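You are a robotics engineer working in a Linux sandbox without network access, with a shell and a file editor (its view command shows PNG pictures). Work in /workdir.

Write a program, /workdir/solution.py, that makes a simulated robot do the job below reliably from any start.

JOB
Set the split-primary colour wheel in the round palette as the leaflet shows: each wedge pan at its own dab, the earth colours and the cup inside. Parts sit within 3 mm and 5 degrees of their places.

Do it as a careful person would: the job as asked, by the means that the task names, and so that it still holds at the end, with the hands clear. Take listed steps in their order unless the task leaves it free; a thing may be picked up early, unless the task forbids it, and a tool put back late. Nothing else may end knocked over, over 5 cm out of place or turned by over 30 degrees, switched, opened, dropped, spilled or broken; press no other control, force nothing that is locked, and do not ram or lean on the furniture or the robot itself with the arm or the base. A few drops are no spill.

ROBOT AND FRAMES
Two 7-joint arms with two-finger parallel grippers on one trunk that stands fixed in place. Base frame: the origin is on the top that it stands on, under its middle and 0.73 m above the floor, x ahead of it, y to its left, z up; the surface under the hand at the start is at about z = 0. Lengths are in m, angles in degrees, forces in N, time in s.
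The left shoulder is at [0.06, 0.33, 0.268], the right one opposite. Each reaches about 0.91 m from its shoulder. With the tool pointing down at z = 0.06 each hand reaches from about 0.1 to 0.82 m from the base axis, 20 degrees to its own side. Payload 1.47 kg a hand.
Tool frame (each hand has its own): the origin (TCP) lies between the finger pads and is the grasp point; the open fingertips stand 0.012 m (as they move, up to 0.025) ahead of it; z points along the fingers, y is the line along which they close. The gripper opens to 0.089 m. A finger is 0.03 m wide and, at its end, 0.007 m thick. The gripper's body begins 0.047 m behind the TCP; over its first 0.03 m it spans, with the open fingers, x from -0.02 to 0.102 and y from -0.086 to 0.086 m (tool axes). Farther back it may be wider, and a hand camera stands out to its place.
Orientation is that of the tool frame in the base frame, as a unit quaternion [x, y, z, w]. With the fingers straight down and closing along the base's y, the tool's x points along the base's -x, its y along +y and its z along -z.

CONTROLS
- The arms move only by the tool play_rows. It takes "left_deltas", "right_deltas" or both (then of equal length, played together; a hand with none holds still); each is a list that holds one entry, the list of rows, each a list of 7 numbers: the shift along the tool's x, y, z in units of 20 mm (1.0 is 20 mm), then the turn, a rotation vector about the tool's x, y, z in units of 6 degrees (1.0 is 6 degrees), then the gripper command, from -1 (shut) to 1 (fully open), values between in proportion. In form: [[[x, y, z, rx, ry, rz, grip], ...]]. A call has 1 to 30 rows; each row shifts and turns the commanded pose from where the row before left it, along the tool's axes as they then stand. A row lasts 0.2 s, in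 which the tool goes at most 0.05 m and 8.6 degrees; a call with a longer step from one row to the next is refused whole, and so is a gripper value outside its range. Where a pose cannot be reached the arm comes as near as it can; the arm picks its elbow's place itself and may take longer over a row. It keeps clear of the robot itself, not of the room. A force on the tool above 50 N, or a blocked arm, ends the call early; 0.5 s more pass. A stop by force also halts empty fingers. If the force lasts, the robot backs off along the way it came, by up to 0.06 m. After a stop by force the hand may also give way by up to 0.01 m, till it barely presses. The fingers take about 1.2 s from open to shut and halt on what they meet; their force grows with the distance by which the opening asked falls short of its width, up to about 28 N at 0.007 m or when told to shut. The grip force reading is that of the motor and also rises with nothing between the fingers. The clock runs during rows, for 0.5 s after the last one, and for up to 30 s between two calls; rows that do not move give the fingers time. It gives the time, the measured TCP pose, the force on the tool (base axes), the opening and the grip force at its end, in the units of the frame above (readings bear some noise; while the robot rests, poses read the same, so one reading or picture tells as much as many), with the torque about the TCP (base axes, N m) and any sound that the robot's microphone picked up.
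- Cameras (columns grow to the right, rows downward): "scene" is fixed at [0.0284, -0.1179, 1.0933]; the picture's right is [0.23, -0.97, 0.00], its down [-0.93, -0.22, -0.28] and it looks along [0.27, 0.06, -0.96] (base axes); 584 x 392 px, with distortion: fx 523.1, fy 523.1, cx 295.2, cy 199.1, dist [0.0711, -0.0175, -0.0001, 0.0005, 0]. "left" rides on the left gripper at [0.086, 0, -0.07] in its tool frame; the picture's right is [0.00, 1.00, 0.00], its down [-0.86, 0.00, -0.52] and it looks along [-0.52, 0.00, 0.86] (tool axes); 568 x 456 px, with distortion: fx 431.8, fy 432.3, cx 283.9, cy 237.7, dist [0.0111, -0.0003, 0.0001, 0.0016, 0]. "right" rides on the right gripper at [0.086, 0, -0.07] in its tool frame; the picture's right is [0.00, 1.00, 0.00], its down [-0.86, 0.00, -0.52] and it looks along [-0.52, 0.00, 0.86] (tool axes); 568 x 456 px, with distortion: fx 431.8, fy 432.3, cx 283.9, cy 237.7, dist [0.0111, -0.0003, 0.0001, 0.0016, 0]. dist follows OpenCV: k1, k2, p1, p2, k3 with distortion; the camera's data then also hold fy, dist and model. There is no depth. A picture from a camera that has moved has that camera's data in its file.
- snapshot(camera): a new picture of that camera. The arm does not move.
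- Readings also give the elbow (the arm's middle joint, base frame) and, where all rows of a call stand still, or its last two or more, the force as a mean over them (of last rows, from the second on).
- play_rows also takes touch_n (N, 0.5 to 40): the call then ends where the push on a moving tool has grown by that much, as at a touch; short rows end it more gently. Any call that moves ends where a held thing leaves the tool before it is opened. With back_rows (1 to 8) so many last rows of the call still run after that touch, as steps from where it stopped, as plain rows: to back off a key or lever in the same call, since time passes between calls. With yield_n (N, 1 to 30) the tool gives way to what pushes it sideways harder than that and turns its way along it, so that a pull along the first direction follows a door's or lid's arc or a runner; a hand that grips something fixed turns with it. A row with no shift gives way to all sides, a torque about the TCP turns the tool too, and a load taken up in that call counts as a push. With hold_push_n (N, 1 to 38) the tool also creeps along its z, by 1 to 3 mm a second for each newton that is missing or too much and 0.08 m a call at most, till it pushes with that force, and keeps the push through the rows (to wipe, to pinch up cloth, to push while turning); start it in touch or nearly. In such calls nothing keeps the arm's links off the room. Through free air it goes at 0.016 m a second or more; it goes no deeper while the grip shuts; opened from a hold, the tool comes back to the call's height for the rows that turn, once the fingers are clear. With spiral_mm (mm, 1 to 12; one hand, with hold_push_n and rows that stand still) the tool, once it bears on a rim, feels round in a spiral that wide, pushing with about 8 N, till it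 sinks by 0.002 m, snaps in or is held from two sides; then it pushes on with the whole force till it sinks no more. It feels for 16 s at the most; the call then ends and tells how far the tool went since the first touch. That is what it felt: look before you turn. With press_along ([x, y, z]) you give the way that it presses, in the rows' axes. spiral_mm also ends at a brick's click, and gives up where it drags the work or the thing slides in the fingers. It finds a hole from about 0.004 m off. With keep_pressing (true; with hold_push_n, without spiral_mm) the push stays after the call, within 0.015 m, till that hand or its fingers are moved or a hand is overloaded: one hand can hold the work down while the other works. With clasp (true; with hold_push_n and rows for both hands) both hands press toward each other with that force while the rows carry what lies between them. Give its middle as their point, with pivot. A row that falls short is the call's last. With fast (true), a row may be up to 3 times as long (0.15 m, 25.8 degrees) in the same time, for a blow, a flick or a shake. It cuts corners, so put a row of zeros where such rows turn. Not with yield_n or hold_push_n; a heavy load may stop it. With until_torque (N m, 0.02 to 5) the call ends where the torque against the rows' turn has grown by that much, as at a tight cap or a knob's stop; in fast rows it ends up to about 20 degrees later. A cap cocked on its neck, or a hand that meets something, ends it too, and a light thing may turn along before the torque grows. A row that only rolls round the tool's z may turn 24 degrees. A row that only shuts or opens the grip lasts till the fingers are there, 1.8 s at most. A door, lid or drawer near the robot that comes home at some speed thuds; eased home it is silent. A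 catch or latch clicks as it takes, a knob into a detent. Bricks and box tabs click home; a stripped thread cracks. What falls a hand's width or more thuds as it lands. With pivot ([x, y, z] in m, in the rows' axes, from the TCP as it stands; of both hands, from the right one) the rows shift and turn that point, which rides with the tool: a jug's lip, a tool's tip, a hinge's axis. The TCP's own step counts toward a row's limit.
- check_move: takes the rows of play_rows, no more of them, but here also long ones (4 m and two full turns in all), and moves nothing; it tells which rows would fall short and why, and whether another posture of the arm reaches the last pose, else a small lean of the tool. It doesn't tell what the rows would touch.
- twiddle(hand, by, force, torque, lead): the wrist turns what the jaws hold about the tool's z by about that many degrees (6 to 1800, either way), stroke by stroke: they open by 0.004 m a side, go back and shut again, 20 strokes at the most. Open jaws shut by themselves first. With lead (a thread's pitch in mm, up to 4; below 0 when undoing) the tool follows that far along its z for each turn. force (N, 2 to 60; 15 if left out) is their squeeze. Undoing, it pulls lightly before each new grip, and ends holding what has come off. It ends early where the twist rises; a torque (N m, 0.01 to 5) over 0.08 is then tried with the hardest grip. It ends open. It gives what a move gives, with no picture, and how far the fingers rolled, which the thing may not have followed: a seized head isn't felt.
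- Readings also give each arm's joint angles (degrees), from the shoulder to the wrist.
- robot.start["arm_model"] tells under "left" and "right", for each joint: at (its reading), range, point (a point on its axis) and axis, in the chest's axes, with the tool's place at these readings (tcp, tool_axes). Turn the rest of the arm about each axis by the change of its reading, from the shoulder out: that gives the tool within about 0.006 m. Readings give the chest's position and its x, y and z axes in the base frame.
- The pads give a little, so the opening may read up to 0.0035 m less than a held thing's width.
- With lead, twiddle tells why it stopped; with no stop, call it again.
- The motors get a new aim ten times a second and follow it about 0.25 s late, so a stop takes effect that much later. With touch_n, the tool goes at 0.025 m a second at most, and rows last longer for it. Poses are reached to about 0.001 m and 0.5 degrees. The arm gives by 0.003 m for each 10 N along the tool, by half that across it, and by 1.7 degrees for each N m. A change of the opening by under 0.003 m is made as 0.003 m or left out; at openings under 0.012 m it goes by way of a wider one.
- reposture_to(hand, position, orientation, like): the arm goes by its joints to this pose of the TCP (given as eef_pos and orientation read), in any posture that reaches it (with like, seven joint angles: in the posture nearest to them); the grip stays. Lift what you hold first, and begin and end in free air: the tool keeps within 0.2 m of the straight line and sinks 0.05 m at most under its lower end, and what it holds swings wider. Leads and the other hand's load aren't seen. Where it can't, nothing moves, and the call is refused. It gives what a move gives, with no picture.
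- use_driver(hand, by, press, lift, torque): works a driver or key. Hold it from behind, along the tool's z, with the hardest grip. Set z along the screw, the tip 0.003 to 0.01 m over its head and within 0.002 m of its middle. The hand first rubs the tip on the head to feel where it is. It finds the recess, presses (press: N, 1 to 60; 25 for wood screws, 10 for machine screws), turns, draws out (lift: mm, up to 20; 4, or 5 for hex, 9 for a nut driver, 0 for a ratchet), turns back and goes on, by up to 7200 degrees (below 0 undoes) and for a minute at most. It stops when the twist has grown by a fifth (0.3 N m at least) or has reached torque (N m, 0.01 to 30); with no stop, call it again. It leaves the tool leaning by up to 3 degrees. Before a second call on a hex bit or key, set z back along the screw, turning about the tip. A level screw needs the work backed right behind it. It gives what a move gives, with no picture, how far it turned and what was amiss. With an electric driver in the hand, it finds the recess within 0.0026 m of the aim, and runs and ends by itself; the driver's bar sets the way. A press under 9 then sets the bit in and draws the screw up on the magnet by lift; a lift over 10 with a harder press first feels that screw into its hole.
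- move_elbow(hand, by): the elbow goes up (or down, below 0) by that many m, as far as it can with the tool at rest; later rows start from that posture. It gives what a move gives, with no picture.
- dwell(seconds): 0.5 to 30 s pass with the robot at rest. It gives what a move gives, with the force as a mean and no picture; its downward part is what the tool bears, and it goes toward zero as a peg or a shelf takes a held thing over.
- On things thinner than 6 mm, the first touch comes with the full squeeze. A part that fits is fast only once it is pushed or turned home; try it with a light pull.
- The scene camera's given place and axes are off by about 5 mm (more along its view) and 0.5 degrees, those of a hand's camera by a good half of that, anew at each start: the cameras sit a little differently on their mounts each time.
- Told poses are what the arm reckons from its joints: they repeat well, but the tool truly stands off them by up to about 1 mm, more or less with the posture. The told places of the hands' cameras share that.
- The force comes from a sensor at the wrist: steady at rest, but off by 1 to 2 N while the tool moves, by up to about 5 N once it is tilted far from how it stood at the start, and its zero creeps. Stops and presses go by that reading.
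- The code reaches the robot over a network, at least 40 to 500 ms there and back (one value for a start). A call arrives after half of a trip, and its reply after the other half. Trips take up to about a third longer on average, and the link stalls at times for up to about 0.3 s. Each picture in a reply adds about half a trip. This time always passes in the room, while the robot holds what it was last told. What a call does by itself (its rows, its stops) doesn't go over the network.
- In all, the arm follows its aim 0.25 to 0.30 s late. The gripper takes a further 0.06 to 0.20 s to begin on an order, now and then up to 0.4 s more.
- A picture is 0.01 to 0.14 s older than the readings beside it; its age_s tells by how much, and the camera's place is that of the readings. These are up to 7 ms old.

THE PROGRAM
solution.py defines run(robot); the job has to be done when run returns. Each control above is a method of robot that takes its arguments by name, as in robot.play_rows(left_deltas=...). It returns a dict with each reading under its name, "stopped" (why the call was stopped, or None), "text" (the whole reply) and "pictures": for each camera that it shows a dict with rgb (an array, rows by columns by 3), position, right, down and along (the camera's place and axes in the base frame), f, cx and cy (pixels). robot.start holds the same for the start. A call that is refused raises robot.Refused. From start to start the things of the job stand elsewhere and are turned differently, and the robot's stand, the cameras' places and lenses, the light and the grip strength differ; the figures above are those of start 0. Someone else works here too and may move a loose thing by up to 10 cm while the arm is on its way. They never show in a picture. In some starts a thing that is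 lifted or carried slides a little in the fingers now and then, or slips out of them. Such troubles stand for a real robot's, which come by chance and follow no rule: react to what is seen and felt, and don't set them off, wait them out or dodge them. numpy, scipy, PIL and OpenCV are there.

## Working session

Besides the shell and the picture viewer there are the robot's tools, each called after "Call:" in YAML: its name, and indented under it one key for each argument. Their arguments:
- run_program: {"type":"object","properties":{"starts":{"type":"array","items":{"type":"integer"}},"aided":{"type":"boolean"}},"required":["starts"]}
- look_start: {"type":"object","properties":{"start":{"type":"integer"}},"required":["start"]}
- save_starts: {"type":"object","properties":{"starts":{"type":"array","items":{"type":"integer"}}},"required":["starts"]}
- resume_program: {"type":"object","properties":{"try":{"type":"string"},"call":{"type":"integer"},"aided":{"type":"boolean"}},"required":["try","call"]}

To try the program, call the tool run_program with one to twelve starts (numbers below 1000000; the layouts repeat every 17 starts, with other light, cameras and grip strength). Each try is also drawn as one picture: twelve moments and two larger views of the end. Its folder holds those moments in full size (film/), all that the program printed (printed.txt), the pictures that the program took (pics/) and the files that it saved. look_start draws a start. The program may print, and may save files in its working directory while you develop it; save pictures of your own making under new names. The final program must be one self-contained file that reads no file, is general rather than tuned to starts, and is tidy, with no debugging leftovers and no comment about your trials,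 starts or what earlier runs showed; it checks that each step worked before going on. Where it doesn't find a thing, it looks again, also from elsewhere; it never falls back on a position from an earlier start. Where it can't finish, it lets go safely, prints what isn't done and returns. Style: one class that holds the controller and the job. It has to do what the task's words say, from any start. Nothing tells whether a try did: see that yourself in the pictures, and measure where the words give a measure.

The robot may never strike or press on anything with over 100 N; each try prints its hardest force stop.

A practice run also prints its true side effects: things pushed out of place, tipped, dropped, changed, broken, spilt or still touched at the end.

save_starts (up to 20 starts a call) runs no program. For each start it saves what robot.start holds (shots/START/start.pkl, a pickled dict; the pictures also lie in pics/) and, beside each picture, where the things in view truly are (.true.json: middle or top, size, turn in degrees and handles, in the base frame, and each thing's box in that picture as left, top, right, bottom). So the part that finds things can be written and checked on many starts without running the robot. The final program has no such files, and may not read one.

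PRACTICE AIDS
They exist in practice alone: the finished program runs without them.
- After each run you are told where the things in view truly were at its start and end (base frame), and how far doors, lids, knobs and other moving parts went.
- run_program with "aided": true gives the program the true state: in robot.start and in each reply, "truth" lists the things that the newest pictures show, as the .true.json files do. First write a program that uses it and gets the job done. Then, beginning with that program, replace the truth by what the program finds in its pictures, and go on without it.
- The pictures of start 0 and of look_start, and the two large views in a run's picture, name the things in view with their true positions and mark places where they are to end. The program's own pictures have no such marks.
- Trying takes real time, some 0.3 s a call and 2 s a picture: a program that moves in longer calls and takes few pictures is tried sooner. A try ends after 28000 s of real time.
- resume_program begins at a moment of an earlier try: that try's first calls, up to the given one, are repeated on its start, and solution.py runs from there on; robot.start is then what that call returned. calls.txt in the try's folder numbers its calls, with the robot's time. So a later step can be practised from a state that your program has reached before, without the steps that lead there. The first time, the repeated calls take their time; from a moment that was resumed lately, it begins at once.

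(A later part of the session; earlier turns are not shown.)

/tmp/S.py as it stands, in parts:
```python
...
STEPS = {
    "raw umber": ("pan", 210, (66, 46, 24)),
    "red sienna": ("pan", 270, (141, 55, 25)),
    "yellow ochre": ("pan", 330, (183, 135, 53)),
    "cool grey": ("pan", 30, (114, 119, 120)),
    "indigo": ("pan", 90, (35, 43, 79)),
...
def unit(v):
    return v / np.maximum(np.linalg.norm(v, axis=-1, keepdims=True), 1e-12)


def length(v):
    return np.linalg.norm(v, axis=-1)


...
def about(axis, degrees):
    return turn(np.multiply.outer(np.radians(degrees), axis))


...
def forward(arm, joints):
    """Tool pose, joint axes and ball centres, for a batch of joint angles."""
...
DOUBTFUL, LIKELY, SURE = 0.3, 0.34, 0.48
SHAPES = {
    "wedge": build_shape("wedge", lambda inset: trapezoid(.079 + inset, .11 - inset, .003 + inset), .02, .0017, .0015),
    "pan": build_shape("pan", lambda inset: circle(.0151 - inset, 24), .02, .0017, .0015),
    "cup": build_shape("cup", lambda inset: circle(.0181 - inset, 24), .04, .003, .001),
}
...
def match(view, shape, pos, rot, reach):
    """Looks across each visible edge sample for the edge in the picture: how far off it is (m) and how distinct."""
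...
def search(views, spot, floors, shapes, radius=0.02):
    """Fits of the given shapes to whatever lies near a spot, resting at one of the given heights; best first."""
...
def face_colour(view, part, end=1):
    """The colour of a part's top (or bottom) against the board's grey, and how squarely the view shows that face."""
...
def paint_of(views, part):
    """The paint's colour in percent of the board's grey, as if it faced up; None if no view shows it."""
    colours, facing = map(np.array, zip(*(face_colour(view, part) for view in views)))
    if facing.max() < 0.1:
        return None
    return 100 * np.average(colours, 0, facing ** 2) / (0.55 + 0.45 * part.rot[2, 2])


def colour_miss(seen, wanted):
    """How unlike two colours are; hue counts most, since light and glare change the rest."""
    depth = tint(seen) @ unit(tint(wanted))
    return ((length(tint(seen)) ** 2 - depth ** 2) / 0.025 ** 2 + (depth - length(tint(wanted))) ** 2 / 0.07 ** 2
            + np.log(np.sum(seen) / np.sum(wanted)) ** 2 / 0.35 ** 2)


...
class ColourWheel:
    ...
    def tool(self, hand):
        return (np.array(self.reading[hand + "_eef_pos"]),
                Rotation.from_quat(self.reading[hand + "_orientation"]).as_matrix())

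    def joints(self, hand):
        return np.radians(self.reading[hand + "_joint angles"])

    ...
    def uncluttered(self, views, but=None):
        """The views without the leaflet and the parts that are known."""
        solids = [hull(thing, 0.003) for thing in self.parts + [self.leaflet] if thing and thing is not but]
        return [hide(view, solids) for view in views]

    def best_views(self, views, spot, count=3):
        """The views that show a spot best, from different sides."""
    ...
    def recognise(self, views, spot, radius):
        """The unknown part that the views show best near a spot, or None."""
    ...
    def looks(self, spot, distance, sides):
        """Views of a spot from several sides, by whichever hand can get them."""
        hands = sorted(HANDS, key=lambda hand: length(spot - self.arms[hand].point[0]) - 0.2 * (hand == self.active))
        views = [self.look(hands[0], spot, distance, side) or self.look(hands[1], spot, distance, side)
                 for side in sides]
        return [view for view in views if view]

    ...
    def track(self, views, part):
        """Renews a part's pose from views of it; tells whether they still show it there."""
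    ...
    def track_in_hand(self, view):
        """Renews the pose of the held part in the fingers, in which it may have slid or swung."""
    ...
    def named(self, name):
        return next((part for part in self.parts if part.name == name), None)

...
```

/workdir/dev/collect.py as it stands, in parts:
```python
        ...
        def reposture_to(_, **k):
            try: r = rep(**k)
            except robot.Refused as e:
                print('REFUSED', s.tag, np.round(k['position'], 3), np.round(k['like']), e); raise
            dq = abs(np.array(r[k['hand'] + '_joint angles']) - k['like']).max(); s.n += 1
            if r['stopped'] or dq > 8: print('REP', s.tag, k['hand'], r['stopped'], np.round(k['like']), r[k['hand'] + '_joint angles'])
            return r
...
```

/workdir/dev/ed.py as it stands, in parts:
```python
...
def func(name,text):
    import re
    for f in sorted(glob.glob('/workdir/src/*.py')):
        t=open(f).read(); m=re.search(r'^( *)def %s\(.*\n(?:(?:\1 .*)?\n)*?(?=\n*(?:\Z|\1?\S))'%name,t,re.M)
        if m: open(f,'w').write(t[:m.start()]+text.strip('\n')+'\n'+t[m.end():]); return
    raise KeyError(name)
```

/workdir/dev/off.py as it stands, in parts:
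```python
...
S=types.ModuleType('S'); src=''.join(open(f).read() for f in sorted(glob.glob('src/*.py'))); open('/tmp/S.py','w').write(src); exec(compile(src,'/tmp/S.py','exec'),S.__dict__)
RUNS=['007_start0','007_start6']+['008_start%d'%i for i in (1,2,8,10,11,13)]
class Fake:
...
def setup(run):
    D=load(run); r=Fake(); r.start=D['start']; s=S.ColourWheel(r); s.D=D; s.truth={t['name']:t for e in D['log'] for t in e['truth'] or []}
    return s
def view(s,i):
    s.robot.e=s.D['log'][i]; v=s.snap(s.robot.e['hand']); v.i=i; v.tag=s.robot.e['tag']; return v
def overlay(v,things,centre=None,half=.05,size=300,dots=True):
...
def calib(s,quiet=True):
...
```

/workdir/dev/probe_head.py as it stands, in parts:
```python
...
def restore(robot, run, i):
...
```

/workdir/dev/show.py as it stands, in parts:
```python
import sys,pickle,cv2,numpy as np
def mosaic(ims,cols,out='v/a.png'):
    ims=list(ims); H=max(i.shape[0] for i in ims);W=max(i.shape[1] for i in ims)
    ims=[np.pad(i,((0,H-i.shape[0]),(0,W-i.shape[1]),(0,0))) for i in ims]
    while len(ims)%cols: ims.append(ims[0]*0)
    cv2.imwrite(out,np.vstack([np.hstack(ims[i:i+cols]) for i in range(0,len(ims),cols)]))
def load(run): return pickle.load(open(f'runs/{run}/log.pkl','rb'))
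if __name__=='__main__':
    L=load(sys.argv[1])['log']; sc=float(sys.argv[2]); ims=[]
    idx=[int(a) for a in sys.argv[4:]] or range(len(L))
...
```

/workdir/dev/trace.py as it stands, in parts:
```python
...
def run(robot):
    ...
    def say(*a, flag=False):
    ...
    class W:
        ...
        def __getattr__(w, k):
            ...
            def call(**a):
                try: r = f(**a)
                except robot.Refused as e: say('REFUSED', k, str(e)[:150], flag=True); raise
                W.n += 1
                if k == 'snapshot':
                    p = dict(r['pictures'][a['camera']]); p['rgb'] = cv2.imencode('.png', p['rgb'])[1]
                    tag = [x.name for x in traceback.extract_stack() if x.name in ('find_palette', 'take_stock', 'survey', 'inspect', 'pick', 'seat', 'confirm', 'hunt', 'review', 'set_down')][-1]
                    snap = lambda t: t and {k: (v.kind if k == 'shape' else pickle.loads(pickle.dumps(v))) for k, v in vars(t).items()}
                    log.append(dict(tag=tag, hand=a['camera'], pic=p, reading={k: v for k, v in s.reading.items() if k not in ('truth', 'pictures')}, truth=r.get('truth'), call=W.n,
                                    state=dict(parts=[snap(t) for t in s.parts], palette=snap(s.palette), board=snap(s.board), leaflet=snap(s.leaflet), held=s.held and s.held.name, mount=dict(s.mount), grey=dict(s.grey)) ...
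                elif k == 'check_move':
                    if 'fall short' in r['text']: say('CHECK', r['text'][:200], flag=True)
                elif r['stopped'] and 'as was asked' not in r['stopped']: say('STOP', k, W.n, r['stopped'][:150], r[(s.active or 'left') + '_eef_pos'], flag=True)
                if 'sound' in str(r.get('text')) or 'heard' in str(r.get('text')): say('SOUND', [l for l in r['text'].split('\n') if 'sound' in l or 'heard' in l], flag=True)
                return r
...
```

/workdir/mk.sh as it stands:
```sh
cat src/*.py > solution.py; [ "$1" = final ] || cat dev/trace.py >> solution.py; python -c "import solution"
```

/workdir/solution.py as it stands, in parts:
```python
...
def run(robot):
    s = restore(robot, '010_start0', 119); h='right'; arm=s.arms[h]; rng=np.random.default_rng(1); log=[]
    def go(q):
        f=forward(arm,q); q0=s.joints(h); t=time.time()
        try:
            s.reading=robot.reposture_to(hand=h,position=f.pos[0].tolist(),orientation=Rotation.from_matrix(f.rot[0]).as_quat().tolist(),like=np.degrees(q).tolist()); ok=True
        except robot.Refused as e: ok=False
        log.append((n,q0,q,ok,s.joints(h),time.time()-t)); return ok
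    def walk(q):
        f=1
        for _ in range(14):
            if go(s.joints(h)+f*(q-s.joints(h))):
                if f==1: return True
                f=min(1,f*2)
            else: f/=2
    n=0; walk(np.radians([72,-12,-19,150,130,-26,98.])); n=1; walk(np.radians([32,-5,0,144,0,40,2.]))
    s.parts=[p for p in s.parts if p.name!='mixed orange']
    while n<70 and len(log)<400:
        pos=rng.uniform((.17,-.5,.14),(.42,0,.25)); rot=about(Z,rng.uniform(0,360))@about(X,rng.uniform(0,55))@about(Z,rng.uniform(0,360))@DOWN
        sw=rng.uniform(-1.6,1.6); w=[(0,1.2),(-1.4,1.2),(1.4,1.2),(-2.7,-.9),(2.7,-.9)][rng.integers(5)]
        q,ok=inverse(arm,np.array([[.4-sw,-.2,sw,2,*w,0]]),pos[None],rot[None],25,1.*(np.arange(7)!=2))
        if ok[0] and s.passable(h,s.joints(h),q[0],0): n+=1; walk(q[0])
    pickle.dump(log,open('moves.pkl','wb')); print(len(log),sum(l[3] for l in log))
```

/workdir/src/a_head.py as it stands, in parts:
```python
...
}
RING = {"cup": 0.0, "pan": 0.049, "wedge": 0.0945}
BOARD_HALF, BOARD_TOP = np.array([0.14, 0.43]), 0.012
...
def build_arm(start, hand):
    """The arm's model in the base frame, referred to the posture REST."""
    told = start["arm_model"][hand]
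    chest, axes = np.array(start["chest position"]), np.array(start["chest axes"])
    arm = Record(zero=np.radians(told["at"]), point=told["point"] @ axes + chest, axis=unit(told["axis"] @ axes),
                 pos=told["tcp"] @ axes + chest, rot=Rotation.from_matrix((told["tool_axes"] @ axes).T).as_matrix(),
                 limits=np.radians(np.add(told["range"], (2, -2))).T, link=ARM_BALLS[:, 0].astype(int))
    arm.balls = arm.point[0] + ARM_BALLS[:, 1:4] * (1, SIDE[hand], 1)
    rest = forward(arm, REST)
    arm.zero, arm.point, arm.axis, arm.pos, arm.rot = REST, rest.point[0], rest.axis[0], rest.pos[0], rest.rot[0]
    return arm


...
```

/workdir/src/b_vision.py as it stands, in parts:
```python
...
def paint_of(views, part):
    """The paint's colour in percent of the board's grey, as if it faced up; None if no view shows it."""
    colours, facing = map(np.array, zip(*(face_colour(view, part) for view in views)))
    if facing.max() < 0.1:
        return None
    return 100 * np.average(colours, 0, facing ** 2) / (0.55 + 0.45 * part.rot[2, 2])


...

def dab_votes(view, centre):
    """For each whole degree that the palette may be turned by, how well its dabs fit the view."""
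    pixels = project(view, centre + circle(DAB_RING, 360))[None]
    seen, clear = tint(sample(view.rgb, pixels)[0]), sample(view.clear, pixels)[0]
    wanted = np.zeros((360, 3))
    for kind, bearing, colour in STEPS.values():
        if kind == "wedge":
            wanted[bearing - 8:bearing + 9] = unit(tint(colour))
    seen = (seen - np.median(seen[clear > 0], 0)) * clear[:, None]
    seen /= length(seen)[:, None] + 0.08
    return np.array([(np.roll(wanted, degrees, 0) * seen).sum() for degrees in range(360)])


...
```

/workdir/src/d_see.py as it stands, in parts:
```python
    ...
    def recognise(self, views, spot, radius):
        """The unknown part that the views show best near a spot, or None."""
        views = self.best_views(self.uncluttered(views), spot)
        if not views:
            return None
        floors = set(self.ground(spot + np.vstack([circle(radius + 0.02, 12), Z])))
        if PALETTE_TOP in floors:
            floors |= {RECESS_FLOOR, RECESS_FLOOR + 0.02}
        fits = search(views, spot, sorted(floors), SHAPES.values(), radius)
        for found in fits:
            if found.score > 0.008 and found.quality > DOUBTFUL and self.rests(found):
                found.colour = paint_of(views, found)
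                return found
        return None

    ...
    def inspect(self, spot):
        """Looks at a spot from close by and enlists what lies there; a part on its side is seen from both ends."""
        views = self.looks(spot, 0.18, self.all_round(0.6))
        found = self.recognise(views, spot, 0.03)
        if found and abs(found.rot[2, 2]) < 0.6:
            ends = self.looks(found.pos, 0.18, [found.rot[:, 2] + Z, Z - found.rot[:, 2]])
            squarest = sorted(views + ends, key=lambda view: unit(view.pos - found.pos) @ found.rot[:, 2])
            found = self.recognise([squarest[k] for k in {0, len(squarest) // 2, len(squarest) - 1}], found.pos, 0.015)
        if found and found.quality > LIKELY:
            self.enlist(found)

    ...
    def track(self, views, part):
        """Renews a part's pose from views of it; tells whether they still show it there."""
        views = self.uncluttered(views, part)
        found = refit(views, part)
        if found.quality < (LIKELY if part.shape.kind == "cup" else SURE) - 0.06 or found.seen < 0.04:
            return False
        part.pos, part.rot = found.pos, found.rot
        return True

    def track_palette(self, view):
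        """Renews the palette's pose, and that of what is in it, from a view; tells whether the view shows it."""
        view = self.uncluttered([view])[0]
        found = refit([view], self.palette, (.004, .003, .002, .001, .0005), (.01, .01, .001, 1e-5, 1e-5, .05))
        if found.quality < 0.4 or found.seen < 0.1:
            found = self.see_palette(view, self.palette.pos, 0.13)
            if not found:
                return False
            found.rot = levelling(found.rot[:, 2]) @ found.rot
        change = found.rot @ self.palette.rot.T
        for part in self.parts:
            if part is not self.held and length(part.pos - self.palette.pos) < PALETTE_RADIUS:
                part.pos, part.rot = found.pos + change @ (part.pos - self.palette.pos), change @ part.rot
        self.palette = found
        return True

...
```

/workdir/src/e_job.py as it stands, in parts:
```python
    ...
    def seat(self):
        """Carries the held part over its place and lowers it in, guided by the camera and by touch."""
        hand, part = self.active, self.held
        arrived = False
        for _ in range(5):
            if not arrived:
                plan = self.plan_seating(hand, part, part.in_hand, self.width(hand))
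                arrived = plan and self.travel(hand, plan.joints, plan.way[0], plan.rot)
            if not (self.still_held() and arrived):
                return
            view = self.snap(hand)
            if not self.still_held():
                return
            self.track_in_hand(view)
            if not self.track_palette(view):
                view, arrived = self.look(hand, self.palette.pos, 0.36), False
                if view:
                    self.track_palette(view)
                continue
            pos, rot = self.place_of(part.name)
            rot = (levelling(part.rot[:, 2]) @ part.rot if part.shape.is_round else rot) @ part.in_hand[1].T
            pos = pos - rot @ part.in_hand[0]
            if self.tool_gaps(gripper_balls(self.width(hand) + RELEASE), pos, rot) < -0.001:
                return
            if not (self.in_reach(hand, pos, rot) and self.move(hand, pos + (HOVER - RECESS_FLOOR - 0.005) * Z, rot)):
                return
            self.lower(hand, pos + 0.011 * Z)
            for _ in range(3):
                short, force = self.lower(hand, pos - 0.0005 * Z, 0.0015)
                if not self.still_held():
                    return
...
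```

```bash
cd /workdir && python - <<'E'
from dev.ed import *
func('travel','''
    def swing(self, hand, joints, pos, rot):
        """Goes by the joints to a pose, in shorter hops where a long one is refused; tells whether it got there."""
        share = 1
        for _ in range(16):
            like = self.joints(hand) + share * (joints - self.joints(hand))
            at = forward(self.arms[hand], like)
            aim = (pos, rot) if share == 1 else (at.pos[0], at.rot[0])
            try:
                self.reading = self.robot.reposture_to(
                    hand=hand, position=aim[0].tolist(), like=np.degrees(like).tolist(),
                    orientation=Rotation.from_matrix(aim[1]).as_quat().tolist())
            except self.robot.Refused:
                share /= 2
                continue
            self.aim[hand] = self.tool(hand) if self.reading["stopped"] else aim
            if self.reading["stopped"] or share == 1:
                return not self.reading["stopped"]
            share *= 2
        return False

    def travel(self, hand, joints, pos, rot):
        """Goes through free air to a pose, in the given posture; tells whether it got there."""
        for direct in (True, False, False):
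            route = self.route(hand, joints, direct)
            if route is None:
                continue
            at = forward(self.arms[hand], route)
            at.pos[-1], at.rot[-1] = pos, rot
            if all(self.swing(hand, *leg) for leg in zip(route, at.pos, at.rot)):
                return length(self.tool(hand)[0] - pos) < 0.01
            if self.reading["stopped"]:
                break
        return False
''')
sub("(.01, .01, .001, 1e-5, 1e-5, .05))","(.01, .01, .0005, 1e-5, 1e-5, 1e-5))")
sub('''        for _ in range(5):
            if not arrived:''','''        for aside in 0.0015 * np.array([0 * X, 0 * X, X, -X, Y, -Y]):
            if not arrived:''')
sub('''            pos = pos - rot @ part.in_hand[0]
            if self.tool_gaps''','''            pos = pos + rot @ (aside - part.in_hand[0])
            if self.tool_gaps''')
sub("[found.rot[:, 2] + Z, Z - found.rot[:, 2]]","[0.3 * Z + end * found.rot[:, 2] for end in (1, -1)]")
E
cat > t5.py <<'E'
from dev.off import *
PANS={n:c for n,(k,b,c) in S.STEPS.items() if k=='pan'}
def rep(s,vs,t):
    a=np.radians(t['yaw']); c=np.array(t['centre']); s.parts=[]
    f=s.recognise(vs,c,.015)
    if not f: print('none'); return
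    print(t['name'],t['yaw'],'axis yaw',np.degrees(np.arctan2(f.rot[1,2],f.rot[0,2])).round())
    for end in (1,-1):
        for v in vs:
            col,fa=S.face_colour(v,f,end)
            if fa>.15:
                col=100*col/.55; m={n:S.colour_miss(col,c) for n,c in PANS.items()}; n=min(m,key=m.get)
                print('   ',end,'f%.2f'%fa,col.round(),'%.2f'%(col.min()/col.max()),n,round(m[n],1))
s=restore('010_start0',22); rep(s,[view(s,i) for i in range(18,23)],[t for t in s.D['log'][18]['truth'] if 'sienna' in t['name']][0])
s=restore('010_start0',35); rep(s,[view(s,i) for i in range(31,36)],[t for t in s.D['log'][31]['truth'] if 'sienna' in t['name']][0])
for R in ('008_start1','008_start2','007_start6','008_start13'):
    s=setup(R); calib(s)
    for t in s.truth.values():
        if 'round pan' in t['name'] and t['tilt']>60:
            vs=[view(s,i) for i,e in enumerate(s.D['log']) if S.length(np.array(e['pic']['position'])-t['centre'])<.26]
            rep(s,s.best_views(vs,np.array(t['centre']),5),t)
E
python t5.py
```

```text
red sienna round pan 95.0 axis yaw 6.0
    1 f0.28 [158. 138.  99.] 0.63 yellow ochre 3.8
    1 f0.55 [167. 145. 107.] 0.64 yellow ochre 4.1
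red sienna round pan -91.0 axis yaw 179.0
    1 f0.57 [140.  36.  12.] 0.08 red sienna 4.1
    -1 f0.46 [183. 167. 122.] 0.67 yellow ochre 5.1
    -1 f0.62 [180. 164. 119.] 0.66 yellow ochre 4.8
red sienna round pan -91.0 axis yaw -0.0
    1 f0.36 [173. 156. 122.] 0.70 cool grey 4.5
    1 f0.20 [186. 164. 124.] 0.67 yellow ochre 4.9
    -1 f0.24 [156.  54.  21.] 0.14 red sienna 0.4
sap green round pan -1.0 axis yaw -92.0
    1 f0.39 [107. 137.  25.] 0.19 sap green 0.8
    -1 f0.24 [167. 149. 122.] 0.73 cool grey 3.2
    -1 f0.54 [142. 128. 106.] 0.74 cool grey 2.5
raw umber round pan 90.0 axis yaw 3.0
    1 f0.19 [21. 13.  8.] 0.38 raw umber 12.3
    -1 f0.39 [170. 162. 140.] 0.82 cool grey 2.3
indigo round pan 87.0 axis yaw 180.0
    1 f0.28 [18. 19. 30.] 0.61 indigo 7.3
    -1 f0.16 [234. 204. 148.] 0.63 yellow ochre 5.4
sap green round pan -2.0 axis yaw -91.0
    1 f0.31 [ 85. 114.  22.] 0.19 sap green 0.2
    -1 f0.37 [132. 121.  98.] 0.74 cool grey 2.9
sap green round pan 178.0 axis yaw -93.0
    1 f0.34 [ 86. 116.  17.] 0.15 sap green 0.5
    -1 f0.35 [124. 111.  92.] 0.75 cool grey 2.4
```

```bash
cd /workdir && python - <<'E'
from dev.ed import *
sub('''def dab_votes(''','''def painted_end(views, part):
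    """Which end (1 or -1) of a round pan on its side holds the paint; the glossy bottom mirrors the bench."""
    paints, votes = [colour for kind, _, colour in STEPS.values() if kind == "pan"], 0
    for view in views:
        for end in (1, -1):
            colour, facing = face_colour(view, part, end)
            bare, *painted = (colour_miss(100 * colour / SIDE_LIGHT, wanted) for wanted in [BARE] + paints)
            votes += end * facing * np.clip(bare - min(painted), -3, 10)
    return 1 if votes >= 0 else -1


def dab_votes(''')
sub("/ (0.55 + 0.45 * part.rot[2, 2])","/ (SIDE_LIGHT + (1 - SIDE_LIGHT) * part.rot[2, 2])")
sub('''RING = {''','''BARE, SIDE_LIGHT = (160, 145, 115), 0.55
RING = {''')
sub('''                found.colour = paint_of(views, found)
''','''                if found.shape.kind == "pan" and abs(found.rot[2, 2]) < 0.6 and painted_end(views, found) < 0:
                    found.rot = found.rot @ about(X, 180)
                found.colour = paint_of(views if found.rot[2, 2] < 0.6 else best, found)
''')
sub('''        views = self.best_views(self.uncluttered(views), spot)
        if not views:
''','''        views = self.uncluttered(views)
        best = self.best_views(views, spot)
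        if not best:
''')
sub('''        fits = search(views, spot, sorted(floors), SHAPES.values(), radius)
        for found in fits:
''','''        for found in search(best, spot, sorted(floors), SHAPES.values(), radius):
''')
sub('''            ends = self.looks(found.pos, 0.18, [0.3 * Z + end * found.rot[:, 2] for end in (1, -1)])
            squarest = sorted(views + ends, key=lambda view: unit(view.pos - found.pos) @ found.rot[:, 2])
            found = self.recognise([squarest[k] for k in {0, len(squarest) // 2, len(squarest) - 1}], found.pos, 0.015)
''','''            views += self.looks(found.pos, 0.18, [0.3 * Z + end * found.rot[:, 2] for end in (1, -1)])
            views.sort(key=lambda view: unit(view.pos - found.pos) @ found.rot[:, 2])
            found = self.recognise([views[k] for k in {0, len(views) // 2, len(views) - 1}], found.pos, 0.015)
''')
sub('''found.quality < (LIKELY if part.shape.kind == "cup" else SURE) - 0.06 or''','''found.quality < np.clip(0.6 * part.quality, DOUBTFUL, 0.42) or''')
sub("say('REFUSED', k, str(e)[:150], flag=True)","say('REFUSED', k, str(e)[:150], flag='no way' not in str(e))",['/workdir/dev/trace.py'])
E
cat > dev/res.py <<'E'
import sys,glob,pickle,re,numpy as np
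def short(run):
    out=[]
    for l in open(run+'/trace.txt'):
        if re.search(r'  rec |enlist|  pal True|REFUSED rep|cal \d|leaflet leaflet',l): continue
        if 'PLAN' in l and 'final True' in l and float(l.split('cost ')[1].split()[0])<4: continue
        v=[float(x) for b in re.findall(r'\[([^\]]*)\]',l) for x in b.replace(',',' ').split() if re.match(r'-?\d',x)]
        if (' track ' in l and 'True' in l or 'inhand' in l) and max(map(abs,v))<2 and float(re.search(r'q(\d\.\d+)',l)[1])>.42: continue
        out.append(re.sub(r'\s+',' ',l.replace('array',''))[:130])
    return out
for a in sys.argv[1:]:
    for run in sorted(glob.glob('runs/'+a)): print('==',run); print('\n'.join(short(run)))
E
sh mk.sh
```

```text
(no output)
```

Call:
run_program:
  starts: [1,11,10]
  aided: true

```text
start 1: the program ran to its end; ended at 923 s after 562 calls; force stops 0; side effects: none; picture: runs/014_start1/film.png
truly, at the start (base frame, m): scarlet wedge pan middle [0.364, 0.3, 0.022], turned 27.0 degrees; mixed orange wedge pan middle [0.227, -0.277, 0.022], turned 128.0 degrees; gamboge wedge pan middle [0.403, 0.109, 0.022], turned 130.0 degrees; lemon yellow wedge pan middle [0.316, -0.418, 0.022], turned 178.0 degrees; phthalo blue wedge pan middle [0.427, -0.497, 0.022], turned 77.0 degrees; ultramarine wedge pan middle [0.34, 0.193, 0.022], turned -3.0 degrees; mixed violet wedge pan middle [0.398, -0.291, 0.022], turned -80.0 degrees; permanent rose wedge pan middle [0.188, -0.493, 0.018], turned 60.0 degrees; yellow ochre round pan middle [0.34, 0.105, 0.022], turned -90.0 degrees; red sienna round pan middle [0.177, -0.376, 0.015], turned -91.0 degrees; raw umber round pan middle [0.438, 0.234, 0.022], turned 91.0 degrees; sap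 green round pan middle [0.287, -0.552, 0.015], turned -1.0 degrees; indigo round pan middle [0.26, 0.232, 0.022], turned -134.0 degrees; cool grey round pan middle [0.34, -0.295, 0.022], turned -90.0 degrees; steel dipper cup middle [0.468, -0.414, 0.032], turned 86.0 degrees; colour wheel leaflet middle [0.608, -0.168, 0.133], turned -90.0 degrees
truly, at the end (base frame, m): mixed orange wedge pan middle [0.227, -0.277, 0.022], turned 128.0 degrees; gamboge wedge pan middle [0.403, 0.109, 0.022], turned 130.0 degrees; lemon yellow wedge pan middle [0.316, -0.418, 0.022], turned 178.0 degrees; phthalo blue wedge pan middle [0.427, -0.497, 0.022], turned 77.0 degrees; mixed violet wedge pan middle [0.398, -0.291, 0.022], turned -80.0 degrees; permanent rose wedge pan middle [0.188, -0.493, 0.018], turned 60.0 degrees; raw umber round pan middle [0.298, -0.12, 0.03], turned 2.0 degrees; sap green round pan middle [0.287, -0.552, 0.015], turned -1.0 degrees; cool grey round pan middle [0.34, -0.295, 0.022], turned -90.0 degrees; steel dipper cup middle [0.468, -0.414, 0.032], turned 86.0 degrees
Stopped: the red sienna would not go into its place
Not done: red sienna, yellow ochre, cool grey, indigo, sap green, steel cup, permanent rose, scarlet, lemon yellow, gamboge, phthalo blue, ultramarine, mixed violet, mixed green, mixed orange
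 178 #29   inhand q0.45 [-2.5 -0.3  1.6] [-0.  -2.6 -0. ] 0.0295
 186 #29   lower seat short 5.2 [-0.2  0.3  0.8]
 196 #30   lower seat short 4.8 [0.  0.1 0.6]
 206 #31   lower seat short 5.6 [-0.1  0.4  1.1]
pics 118 cpu 76

start 11: the program ran to its end; ended at 1075 s after 618 calls; force stops 0; side effects: none; picture: runs/014_start11/film.png
truly, at the start (base frame, m): scarlet wedge pan middle [0.338, 0.457, 0.022], turned -26.0 degrees; mixed orange wedge pan middle [0.188, -0.108, 0.019], turned 15.0 degrees; gamboge wedge pan middle [0.412, 0.245, 0.022], turned -133.0 degrees; lemon yellow wedge pan middle [0.384, -0.206, 0.022], turned -154.0 degrees; mixed green wedge pan middle [0.172, 0.298, 0.016], turned 87.0 degrees; phthalo blue wedge pan middle [0.419, -0.363, 0.022], turned 123.0 degrees; ultramarine wedge pan middle [0.308, 0.362, 0.022], turned 99.0 degrees; mixed violet wedge pan middle [0.458, -0.13, 0.022], turned -92.0 degrees; permanent rose wedge pan middle [0.214, -0.342, 0.022], turned 46.0 degrees; yellow ochre round pan middle [0.334, 0.219, 0.022], turned 179.0 degrees; red sienna round pan middle [0.226, -0.166, 0.022], turned -14.0 degrees; raw umber round pan middle [0.474, 0.395, 0.022], turned 31.0 degrees; sap green round pan middle [0.317, -0.357, 0.022], turned 167.0 degrees; indigo round pan middle [0.234, 0.383, 0.022], turned -38.0 degrees; cool grey round pan middle [0.378, -0.108, 0.022], turned -40.0 degrees; steel dipper cup middle [0.534, -0.205, 0.018], turned 100.0 degrees
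truly, at the end (base frame, m): scarlet wedge pan middle [0.429, 0.024, 0.03], turned -110.0 degrees; mixed orange wedge pan middle [0.188, -0.108, 0.019], turned 15.0 degrees; gamboge wedge pan middle [0.324, -0.038, 0.03], turned 170.0 degrees; lemon yellow wedge pan middle [0.268, -0.005, 0.03], turned 130.0 degrees; mixed green wedge pan middle [0.172, 0.294, 0.01], turned 64.0 degrees; phthalo blue wedge pan middle [0.267, 0.115, 0.03], turned 50.0 degrees; ultramarine wedge pan middle [0.324, 0.148, 0.03], turned 10.0 degrees; mixed violet wedge pan middle [0.387, 0.137, 0.03], turned -30.0 degrees; permanent rose wedge pan middle [0.429, 0.087, 0.03], turned -70.0 degrees; yellow ochre round pan middle [0.382, 0.03, 0.03], turned 131.0 degrees; red sienna round pan middle [0.341, 0.006, 0.03], turned 15.0 degrees; raw umber round pan middle [0.298, 0.031, 0.03], turned -89.0 degrees; sap green round pan middle [0.298, 0.079, 0.03], turned 167.0 degrees; indigo round pan middle [0.34, 0.104, 0.03], turned 67.0 degrees; cool grey round pan middle [0.382, 0.08, 0.03], turned 4.0 degrees; steel dipper cup middle [0.341, 0.055, 0.04], turned -86.0 degrees
Stopped: the mixed green would not go into its place
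Not done: mixed green, mixed orange
 492 #52 forget steel cup confirm
 772 #77 STOP play_rows 440 stopped in row 4 (left hand): the held thing left the tool; the commanded pose is now the measured one [0.1867, 0.2973, 0.063]
 774 #77 forget mixed green still_held
 774 #77 NO PICK mixed green 0.0415
 831 #86 STOP play_rows 474 stopped in row 4 (left hand): the held thing left the tool; the commanded pose is now the measured one [0.1708, 0.2972, 0.067]
 832 #86 forget mixed green still_held
 832 #86 NO PICK mixed green 0.0408
 882 #95 CHECK left hand would fall short: row 1, 2, 3, 4 (row 1: the arm would meet the robot's body; short by 0.01 m and 1.0 degrees; another posture of the arm reaches the last pose)
 882 #95 NO PICK mixed green 0.0884
 899 #96 STOP reposture_to 515 stopped (left hand): the held thing left the tool; the commanded pose is now the measured one [0.1669, 0.3116, 0.0647]
 902 #96 NO TRAVEL left [ 30.  19.   0. 128. -42.  83. 155.]
 902 #96 forget mixed green still_held
 918 #99 PLAN mixed green 0.1 None cpu 0.8
 918 #99 forget mixed green handle
pics 127 cpu 102

start 10: the program ran to its end; ended at 879 s after 609 calls; force stops 0; side effects: none; picture: runs/014_start10/film.png
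truly, at the start (base frame, m): scarlet wedge pan middle [0.279, 0.292, 0.022], turned 125.0 degrees; mixed orange wedge pan middle [0.253, -0.289, 0.022], turned -88.0 degrees; gamboge wedge pan middle [0.382, 0.105, 0.022], turned 169.0 degrees; lemon yellow wedge pan middle [0.288, -0.37, 0.022], turned 148.0 degrees; mixed green wedge pan middle [0.134, 0.081, 0.015], turned -89.0 degrees; phthalo blue wedge pan middle [0.44, -0.534, 0.015], turned 50.0 degrees; ultramarine wedge pan middle [0.275, 0.191, 0.022], turned -12.0 degrees; mixed violet wedge pan middle [0.396, -0.276, 0.022], turned -134.0 degrees; permanent rose wedge pan middle [0.141, -0.453, 0.019], turned -177.0 degrees; yellow ochre round pan middle [0.29, 0.105, 0.022], turned -90.0 degrees; red sienna round pan middle [0.17, -0.362, 0.022], turned -147.0 degrees; raw umber round pan middle [0.382, 0.166, 0.022], turned 120.0 degrees; sap green round pan middle [0.276, -0.444, 0.022], turned -157.0 degrees; indigo round pan middle [0.152, 0.228, 0.022], turned 149.0 degrees; cool grey round pan middle [0.312, -0.255, 0.022], turned -13.0 degrees; steel dipper cup middle [0.421, -0.382, 0.032], turned -159.0 degrees
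truly, at the end (base frame, m): scarlet wedge pan middle [0.379, -0.127, 0.03], turned -110.0 degrees; mixed orange wedge pan middle [0.337, -0.177, 0.03], turned -150.0 degrees; gamboge wedge pan middle [0.274, -0.188, 0.03], turned 170.0 degrees; lemon yellow wedge pan middle [0.218, -0.155, 0.03], turned 130.0 degrees; mixed green wedge pan middle [0.196, -0.094, 0.03], turned 90.0 degrees; phthalo blue wedge pan middle [0.218, -0.034, 0.03], turned 50.0 degrees; ultramarine wedge pan middle [0.274, -0.002, 0.03], turned 10.0 degrees; mixed violet wedge pan middle [0.338, -0.013, 0.03], turned -30.0 degrees; permanent rose wedge pan middle [0.379, -0.063, 0.03], turned -70.0 degrees; yellow ochre round pan middle [0.333, -0.119, 0.03], turned -136.0 degrees; red sienna round pan middle [0.29, -0.143, 0.03], turned -25.0 degrees; raw umber round pan middle [0.248, -0.119, 0.03], turned 46.0 degrees; sap green round pan middle [0.248, -0.071, 0.03], turned -11.0 degrees; indigo round pan middle [0.29, -0.046, 0.03], turned -77.0 degrees; cool grey round pan middle [0.332, -0.07, 0.03], turned 0.0 degrees; steel dipper cup middle [0.29, -0.094, 0.04], turned -68.0 degrees
The colour wheel is set.
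 263 #32   lower seat short 3.3 [-0.6 -2.4 -0.1]
 325 #37 forget sap green pick
 325 #37 NO PICK sap green 0.0456
 401 #46 forget steel cup confirm
 637 #73   inhand q0.72 [-1.3 -0.5  1.8] [-0.  -1.4  0. ] 0.0308
 643 #73   lower seat short 4.3 [-0.6  0.2  1.4]
 781 #88   pal False q0.38 [0. 0. 0.]
 787 #90   pal False q0.37 [0. 0. 0.]
 793 #92   pal False q0.38 [0. 0. 0.]
 799 #94   pal False q0.38 [0. 0. 0.]
 805 #96   pal False q0.36 [0. 0. 0.]
 811 #98   pal False q0.36 [0. 0. 0.]
pics 109 cpu 75
```

```bash
cd /workdir && python dev/res.py 014_start1 | head -32; python dev/res.py 014_start11 | head -48;  python dev/res.py 014_start10 | grep -v "pal False"
```

```text
== runs/014_start1
 178 #29 inhand q0.45 [-2.5 -0.3 1.6] [-0. -2.6 -0. ] 0.0295 
 186 #29 lower seat short 5.2 [-0.2 0.3 0.8] 
 196 #30 lower seat short 4.8 [0. 0.1 0.6] 
 206 #31 lower seat short 5.6 [-0.1 0.4 1.1] 
 218 #33 PLAN red sienna 91.3 right final False cost 21.5 w 0.030 open 0.046 tooltilt 29 up [-0. 1. -0.] cpu 0.7 
 226 #34 track red sienna True q0.69 moved [-2.5 -0.2 -1.6] tilt 90.6 
 235 #34 spot (([137.1, 60.2, 32.4]), 30.0, ([ 71., 16., 0., 118., 15., 73., 23.])) 
 247 #34 forget red sienna set_down 
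 269 #39 PLAN red sienna 91.1 right final False cost 21.5 w 0.030 open 0.046 tooltilt 29 up [-0. 1. -0.] cpu 0.5 
 282 #40 spot (([137.5, 60.5, 31.9]), 30.0, ([ 71., 16., 0., 118., 15., 73., 23.])) 
 291 #40 forget red sienna set_down 
 321 #45 PLAN red sienna 91.0 right final False cost 21.5 w 0.030 open 0.046 tooltilt 29 up [-0. 1. -0.] cpu 0.5 
 334 #46 spot (([137.2, 60.3, 32. ]), 30.0, ([ 71., 16., 0., 118., 15., 73., 23.])) 
 344 #46 forget red sienna set_down 
 374 #51 PLAN red sienna 90.9 right final False cost 21.4 w 0.030 open 0.046 tooltilt 29 up [-0. 1. -0.] cpu 0.5 
 386 #52 spot (([137.1, 60.2, 32.1]), 30.0, ([ 71., 16., 0., 118., 15., 73., 23.])) 
 396 #52 forget red sienna set_down 
 418 #57 PLAN red sienna 91.2 right final False cost 21.4 w 0.030 open 0.046 tooltilt 29 up [-0. 1. -0.] cpu 0.5 
 431 #58 spot (([136.8, 60. , 32.1]), 30.0, ([ 71., 16., 0., 118., 15., 73., 23.])) 
 441 #58 forget red sienna set_down 
 471 #63 PLAN red sienna 90.8 right final False cost 21.4 w 0.030 open 0.046 tooltilt 29 up [-0. 1. -0.] cpu 0.6 
 484 #64 spot (([137.1, 60.2, 32. ]), 30.0, ([ 71., 16., 0., 118., 15., 73., 23.])) 
 494 #64 forget red sienna set_down 
 517 #69 PLAN red sienna 91.0 right final False cost 21.5 w 0.030 open 0.046 tooltilt 29 up [-0. 1. -0.] cpu 0.5 
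 530 #70 spot (([137.2, 60.2, 32.3]), 30.0, ([ 71., 16., 0., 118., 15., 73., 23.])) 
 540 #70 forget red sienna set_down 
 570 #75 PLAN red sienna 91.0 right final False cost 21.5 w 0.030 open 0.046 tooltilt 29 up [-0. 1. -0.] cpu 0.6 
 582 #76 spot (([137.5, 60.5, 32.5]), 30.0, ([ 71., 16., 0., 118., 15., 73., 23.])) 
 592 #76 forget red sienna set_down 
 615 #81 PLAN red sienna 91.1 right final False cost 21.4 w 0.030 open 0.046 tooltilt 29 up [-0. 1. -0.] cpu 0.5 
 628 #82 spot (([137.3, 60.4, 32.4]), 30.0, ([ 71., 16., 0., 118., 15., 73., 23.])) 
== runs/014_start11
 263 #32 inhand q0.41 [-0.1 0.1 0.1] [ 0. -1.4 -0. ] 0.0296 
 324 #38 inhand q0.58 [-0.1 0.4 -0.7] [ 0. -2.4 0. ] 0.0299 
 403 #44 inhand q0.51 [-0.3 0.3 0.3] [-0. -2.7 0. ] 0.0296 
 415 #45 PLAN steel cup 89.0 right final False cost 16.8 w 0.036 open 0.041 tooltilt 15 up [-0.1 0.5 0.9] cpu 0.4 
 433 #46 spot (([ 320.8, -134.1, 47. ]), 60.0, ([ 9., 16., 0., 131., 41., 84., -156.])) 
 447 #46 forget steel cup set_down 
 492 #52 track steel cup True q0.61 moved [0.9 0.1 2.9] tilt 3.8 off [ 1. -0.1 3.4] 
 492 #52 forget steel cup confirm 
 756 #76 PLAN mixed green 86.3 left final False cost 14.9 w 0.072 open 0.088 tooltilt 26 up [-0.3 0. 1. ] cpu 0.2 
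 765 #77 track mixed green True q0.52 moved [2.5 0.2 3.1] tilt 87.6 
 772 #77 STOP play_rows 440 stopped in row 4 (left hand): the held thing left the tool; the commanded pose is now the measured one
 774 #77 forget mixed green still_held 
 774 #77 NO PICK mixed green 0.0415 
 817 #85 PLAN mixed green 90.8 left final False cost 22.9 w 0.072 open 0.088 tooltilt 29 up [-1. -0. -0.] cpu 0.3 
 824 #86 track mixed green True q0.69 moved [ 2.2 -0.4 0.1] tilt 95.9 
 831 #86 STOP play_rows 474 stopped in row 4 (left hand): the held thing left the tool; the commanded pose is now the measured one
 832 #86 forget mixed green still_held 
 832 #86 NO PICK mixed green 0.0408 
 874 #94 PLAN mixed green 90.0 left final False cost 29.4 w 0.072 open 0.088 tooltilt 30 up [-1. -0. -0.] cpu 0.9 
 882 #95 track mixed green True q0.71 moved [ 2.4 -0.3 0. ] tilt 96.0 
 882 #95 CHECK left hand would fall short: row 1, 2, 3, 4 (row 1: the arm would meet the robot's body; short by 0.01 m and 1.0 deg
 882 #95 NO PICK mixed green 0.0884 
 882 #95 PLAN mixed green 96.0 left final False cost 24.2 w 0.072 open 0.088 tooltilt 54 up [-1. -0. -0.] cpu 0.4 
 891 #96 track mixed green True q0.70 moved [-0.9 0.1 -3.6] tilt 94.8 
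 899 #96 spot (([401.7, 314.1, 38.9]), 60.0, ([ 30., 19., 0., 128., -42., 83., 155.])) 
 899 #96 STOP reposture_to 515 stopped (left hand): the held thing left the tool; the commanded pose is now the measured one [0.16
 902 #96 NO TRAVEL left [ 30. 19. 0. 128. -42. 83. 155.] 
 902 #96 forget mixed green still_held 
 918 #99 PLAN mixed green 0.1 None cpu 0.8 
 918 #99 forget mixed green handle 
 933 #102 PLAN mixed green 0.7 None cpu 0.8 
 933 #102 forget mixed green handle 
 952 #105 PLAN mixed green 0.5 None cpu 0.8 
 952 #105 forget mixed green handle 
 966 #108 PLAN mixed green 0.5 None cpu 0.7 
 966 #108 forget mixed green handle 
 983 #111 PLAN mixed green 0.5 None cpu 0.7 
 983 #111 forget mixed green handle 
1003 #114 PLAN mixed green 0.5 None cpu 0.8 
1003 #114 forget mixed green handle 
1021 #117 PLAN mixed green 0.7 None cpu 0.9 
1021 #117 forget mixed green handle 
1036 #120 PLAN mixed green 0.7 None cpu 0.7 
1036 #120 forget mixed green handle 
1052 #123 PLAN mixed green 1.0 None cpu 0.8 
1052 #123 forget mixed green handle 
1069 #126 PLAN mixed green 0.2 None cpu 0.9 
== runs/014_start10
 134 #19 inhand q0.52 [-0.7 -0.4 -0.4] [-0.1 -2.6 -0. ] 0.03 
 144 #20 PLAN red sienna 1.0 right final False cost 11.6 w 0.030 open 0.046 tooltilt 31 up [0. 0. 1.] cpu 7.9 
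 166 #21 spot (([ 294.3, -581.3, 32.8]), 30.0, ([-50., 10., 0., 125., 5., 74., 7.])) 
 178 #21 forget red sienna set_down 
 263 #32 lower seat short 3.3 [-0.6 -2.4 -0.1] 
 325 #37 forget sap green pick 
 325 #37 NO PICK sap green 0.0456 
 401 #46 track steel cup True q0.63 moved [0.4 1.4 4.3] tilt 4.2 off [0.1 1.1 3.9] 
 401 #46 forget steel cup confirm 
 415 #49 PLAN permanent rose 17.3 right final False cost 12.4 w 0.031 open 0.047 tooltilt 28 up [0. 0. 1.] cpu 0.7 
 432 #50 spot (([ 391.5, -421. , 43.9]), 45.0, ([ -4., 20., 0., 117., -17., 86., 164.])) 
 442 #50 forget permanent rose set_down 
 560 #65 PLAN phthalo blue 31.4 right final True cost 4.5 w 0.031 open 0.040 tooltilt 31 up [0. 0. 1.] cpu 0.2 
 643 #73 lower seat short 4.3 [-0.6 0.2 1.4] 
 656 #75 PLAN mixed green 28.6 left final False cost 14.1 w 0.072 open 0.088 tooltilt 31 up [0. 0. 1.] cpu 0.5 
 667 #76 track mixed green True q0.88 moved [-4.5 -0.2 -6.9] tilt 12.7 
 676 #76 spot (([327.2, 125.9, 39.1]), 60.0, ([ 6., 10., 0., 142., 55., 74., -154.])) 
 685 #76 forget mixed green set_down 
 726 #82 PLAN mixed orange 0.2 right final False cost 11.7 w 0.031 open 0.047 tooltilt 15 up [0. 0. 1.] cpu 0.9 
 743 #83 spot (([ 384.3, -271.9, 43.5]), 15.0, ([ 14., -5., 0., 143., -8., 56., 159.])) 
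 752 #83 forget mixed orange set_down 
 814 #99 spot (([ 380.8, -274.6, 47.9]), 0.19999999999998863, ([ 10., -17., 0., 156., -0., 41., -30.])) 
 824 #99 forget mixed orange set_down 
```

```bash
cd /workdir && cat >> dev/off.py <<'E'
def truth(s,i,name):
    w=name.split(); return next((t for t in s.D['log'][i]['truth'] if w[-1] in t['name'] and w[0] in t['name']),None)
E
cat > t5.py <<'E'
from dev.off import *
ims=[]
for R,i,n in (('014_start1',28,'raw umber'),('014_start1',29,'raw umber'),('014_start1',32,'raw umber'),('014_start10',76,'mixed green'),('014_start10',46,'steel cup'),('014_start10',73,'mixed violet'),('014_start11',77,'mixed green'),('014_start11',86,'mixed green')):
    s=restore(R,i); v=view(s,i); p=s.named(n); t=truth(s,i,n); p0=p.pos.copy()
    if s.held: p0=s.tool(s.active)[0]+s.tool(s.active)[1]@p.in_hand[0]; s.track_in_hand(v)
    else: s.track([v],p)
    print(R,i,n,'before',((p0-t['centre'])*1e3).round(1),'after',((p.pos-t['centre'])*1e3).round(1),t['tilt'],t['yaw'])
    ims.append(overlay(v,[p],p.pos,.03 if p.shape.is_round else .045,280))
mosaic(ims,4)
E
python t5.py
```

```text
014_start1 28 raw umber before [0.5 0.4 0. ] after [ 0.1  0.2 -0.5] 0 91.0
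014_start1 29 raw umber before [ 0.   0.2 -0.4] after [-0.3  2.7 -2. ] 0 1.0
014_start1 32 raw umber before [-0.1  2.2 -1.1] after [-0.   2.2 -0.8] 3 1.0
014_start10 76 mixed green before [7.5 0.  5.2] after [ 3.1 -0.1 -1.7] 0 -90.0
014_start10 46 steel cup before [ 0.2 -1.3 -0.4] after [ 0.6 -0.1  3.7] 0 -68.0
014_start10 73 mixed violet before [-1.3  0.  -0.1] after [-2.1  1.1 -1.9] 0 -30.0
014_start11 77 mixed green before [ 0.8 -0.3 -2.2] after [ 3.4 -0.1  0.8] 90 87.0
014_start11 86 mixed green before [-0.1 -0.7 -0.2] after [ 2.1 -1.1 -0.1] 90 88.0
```

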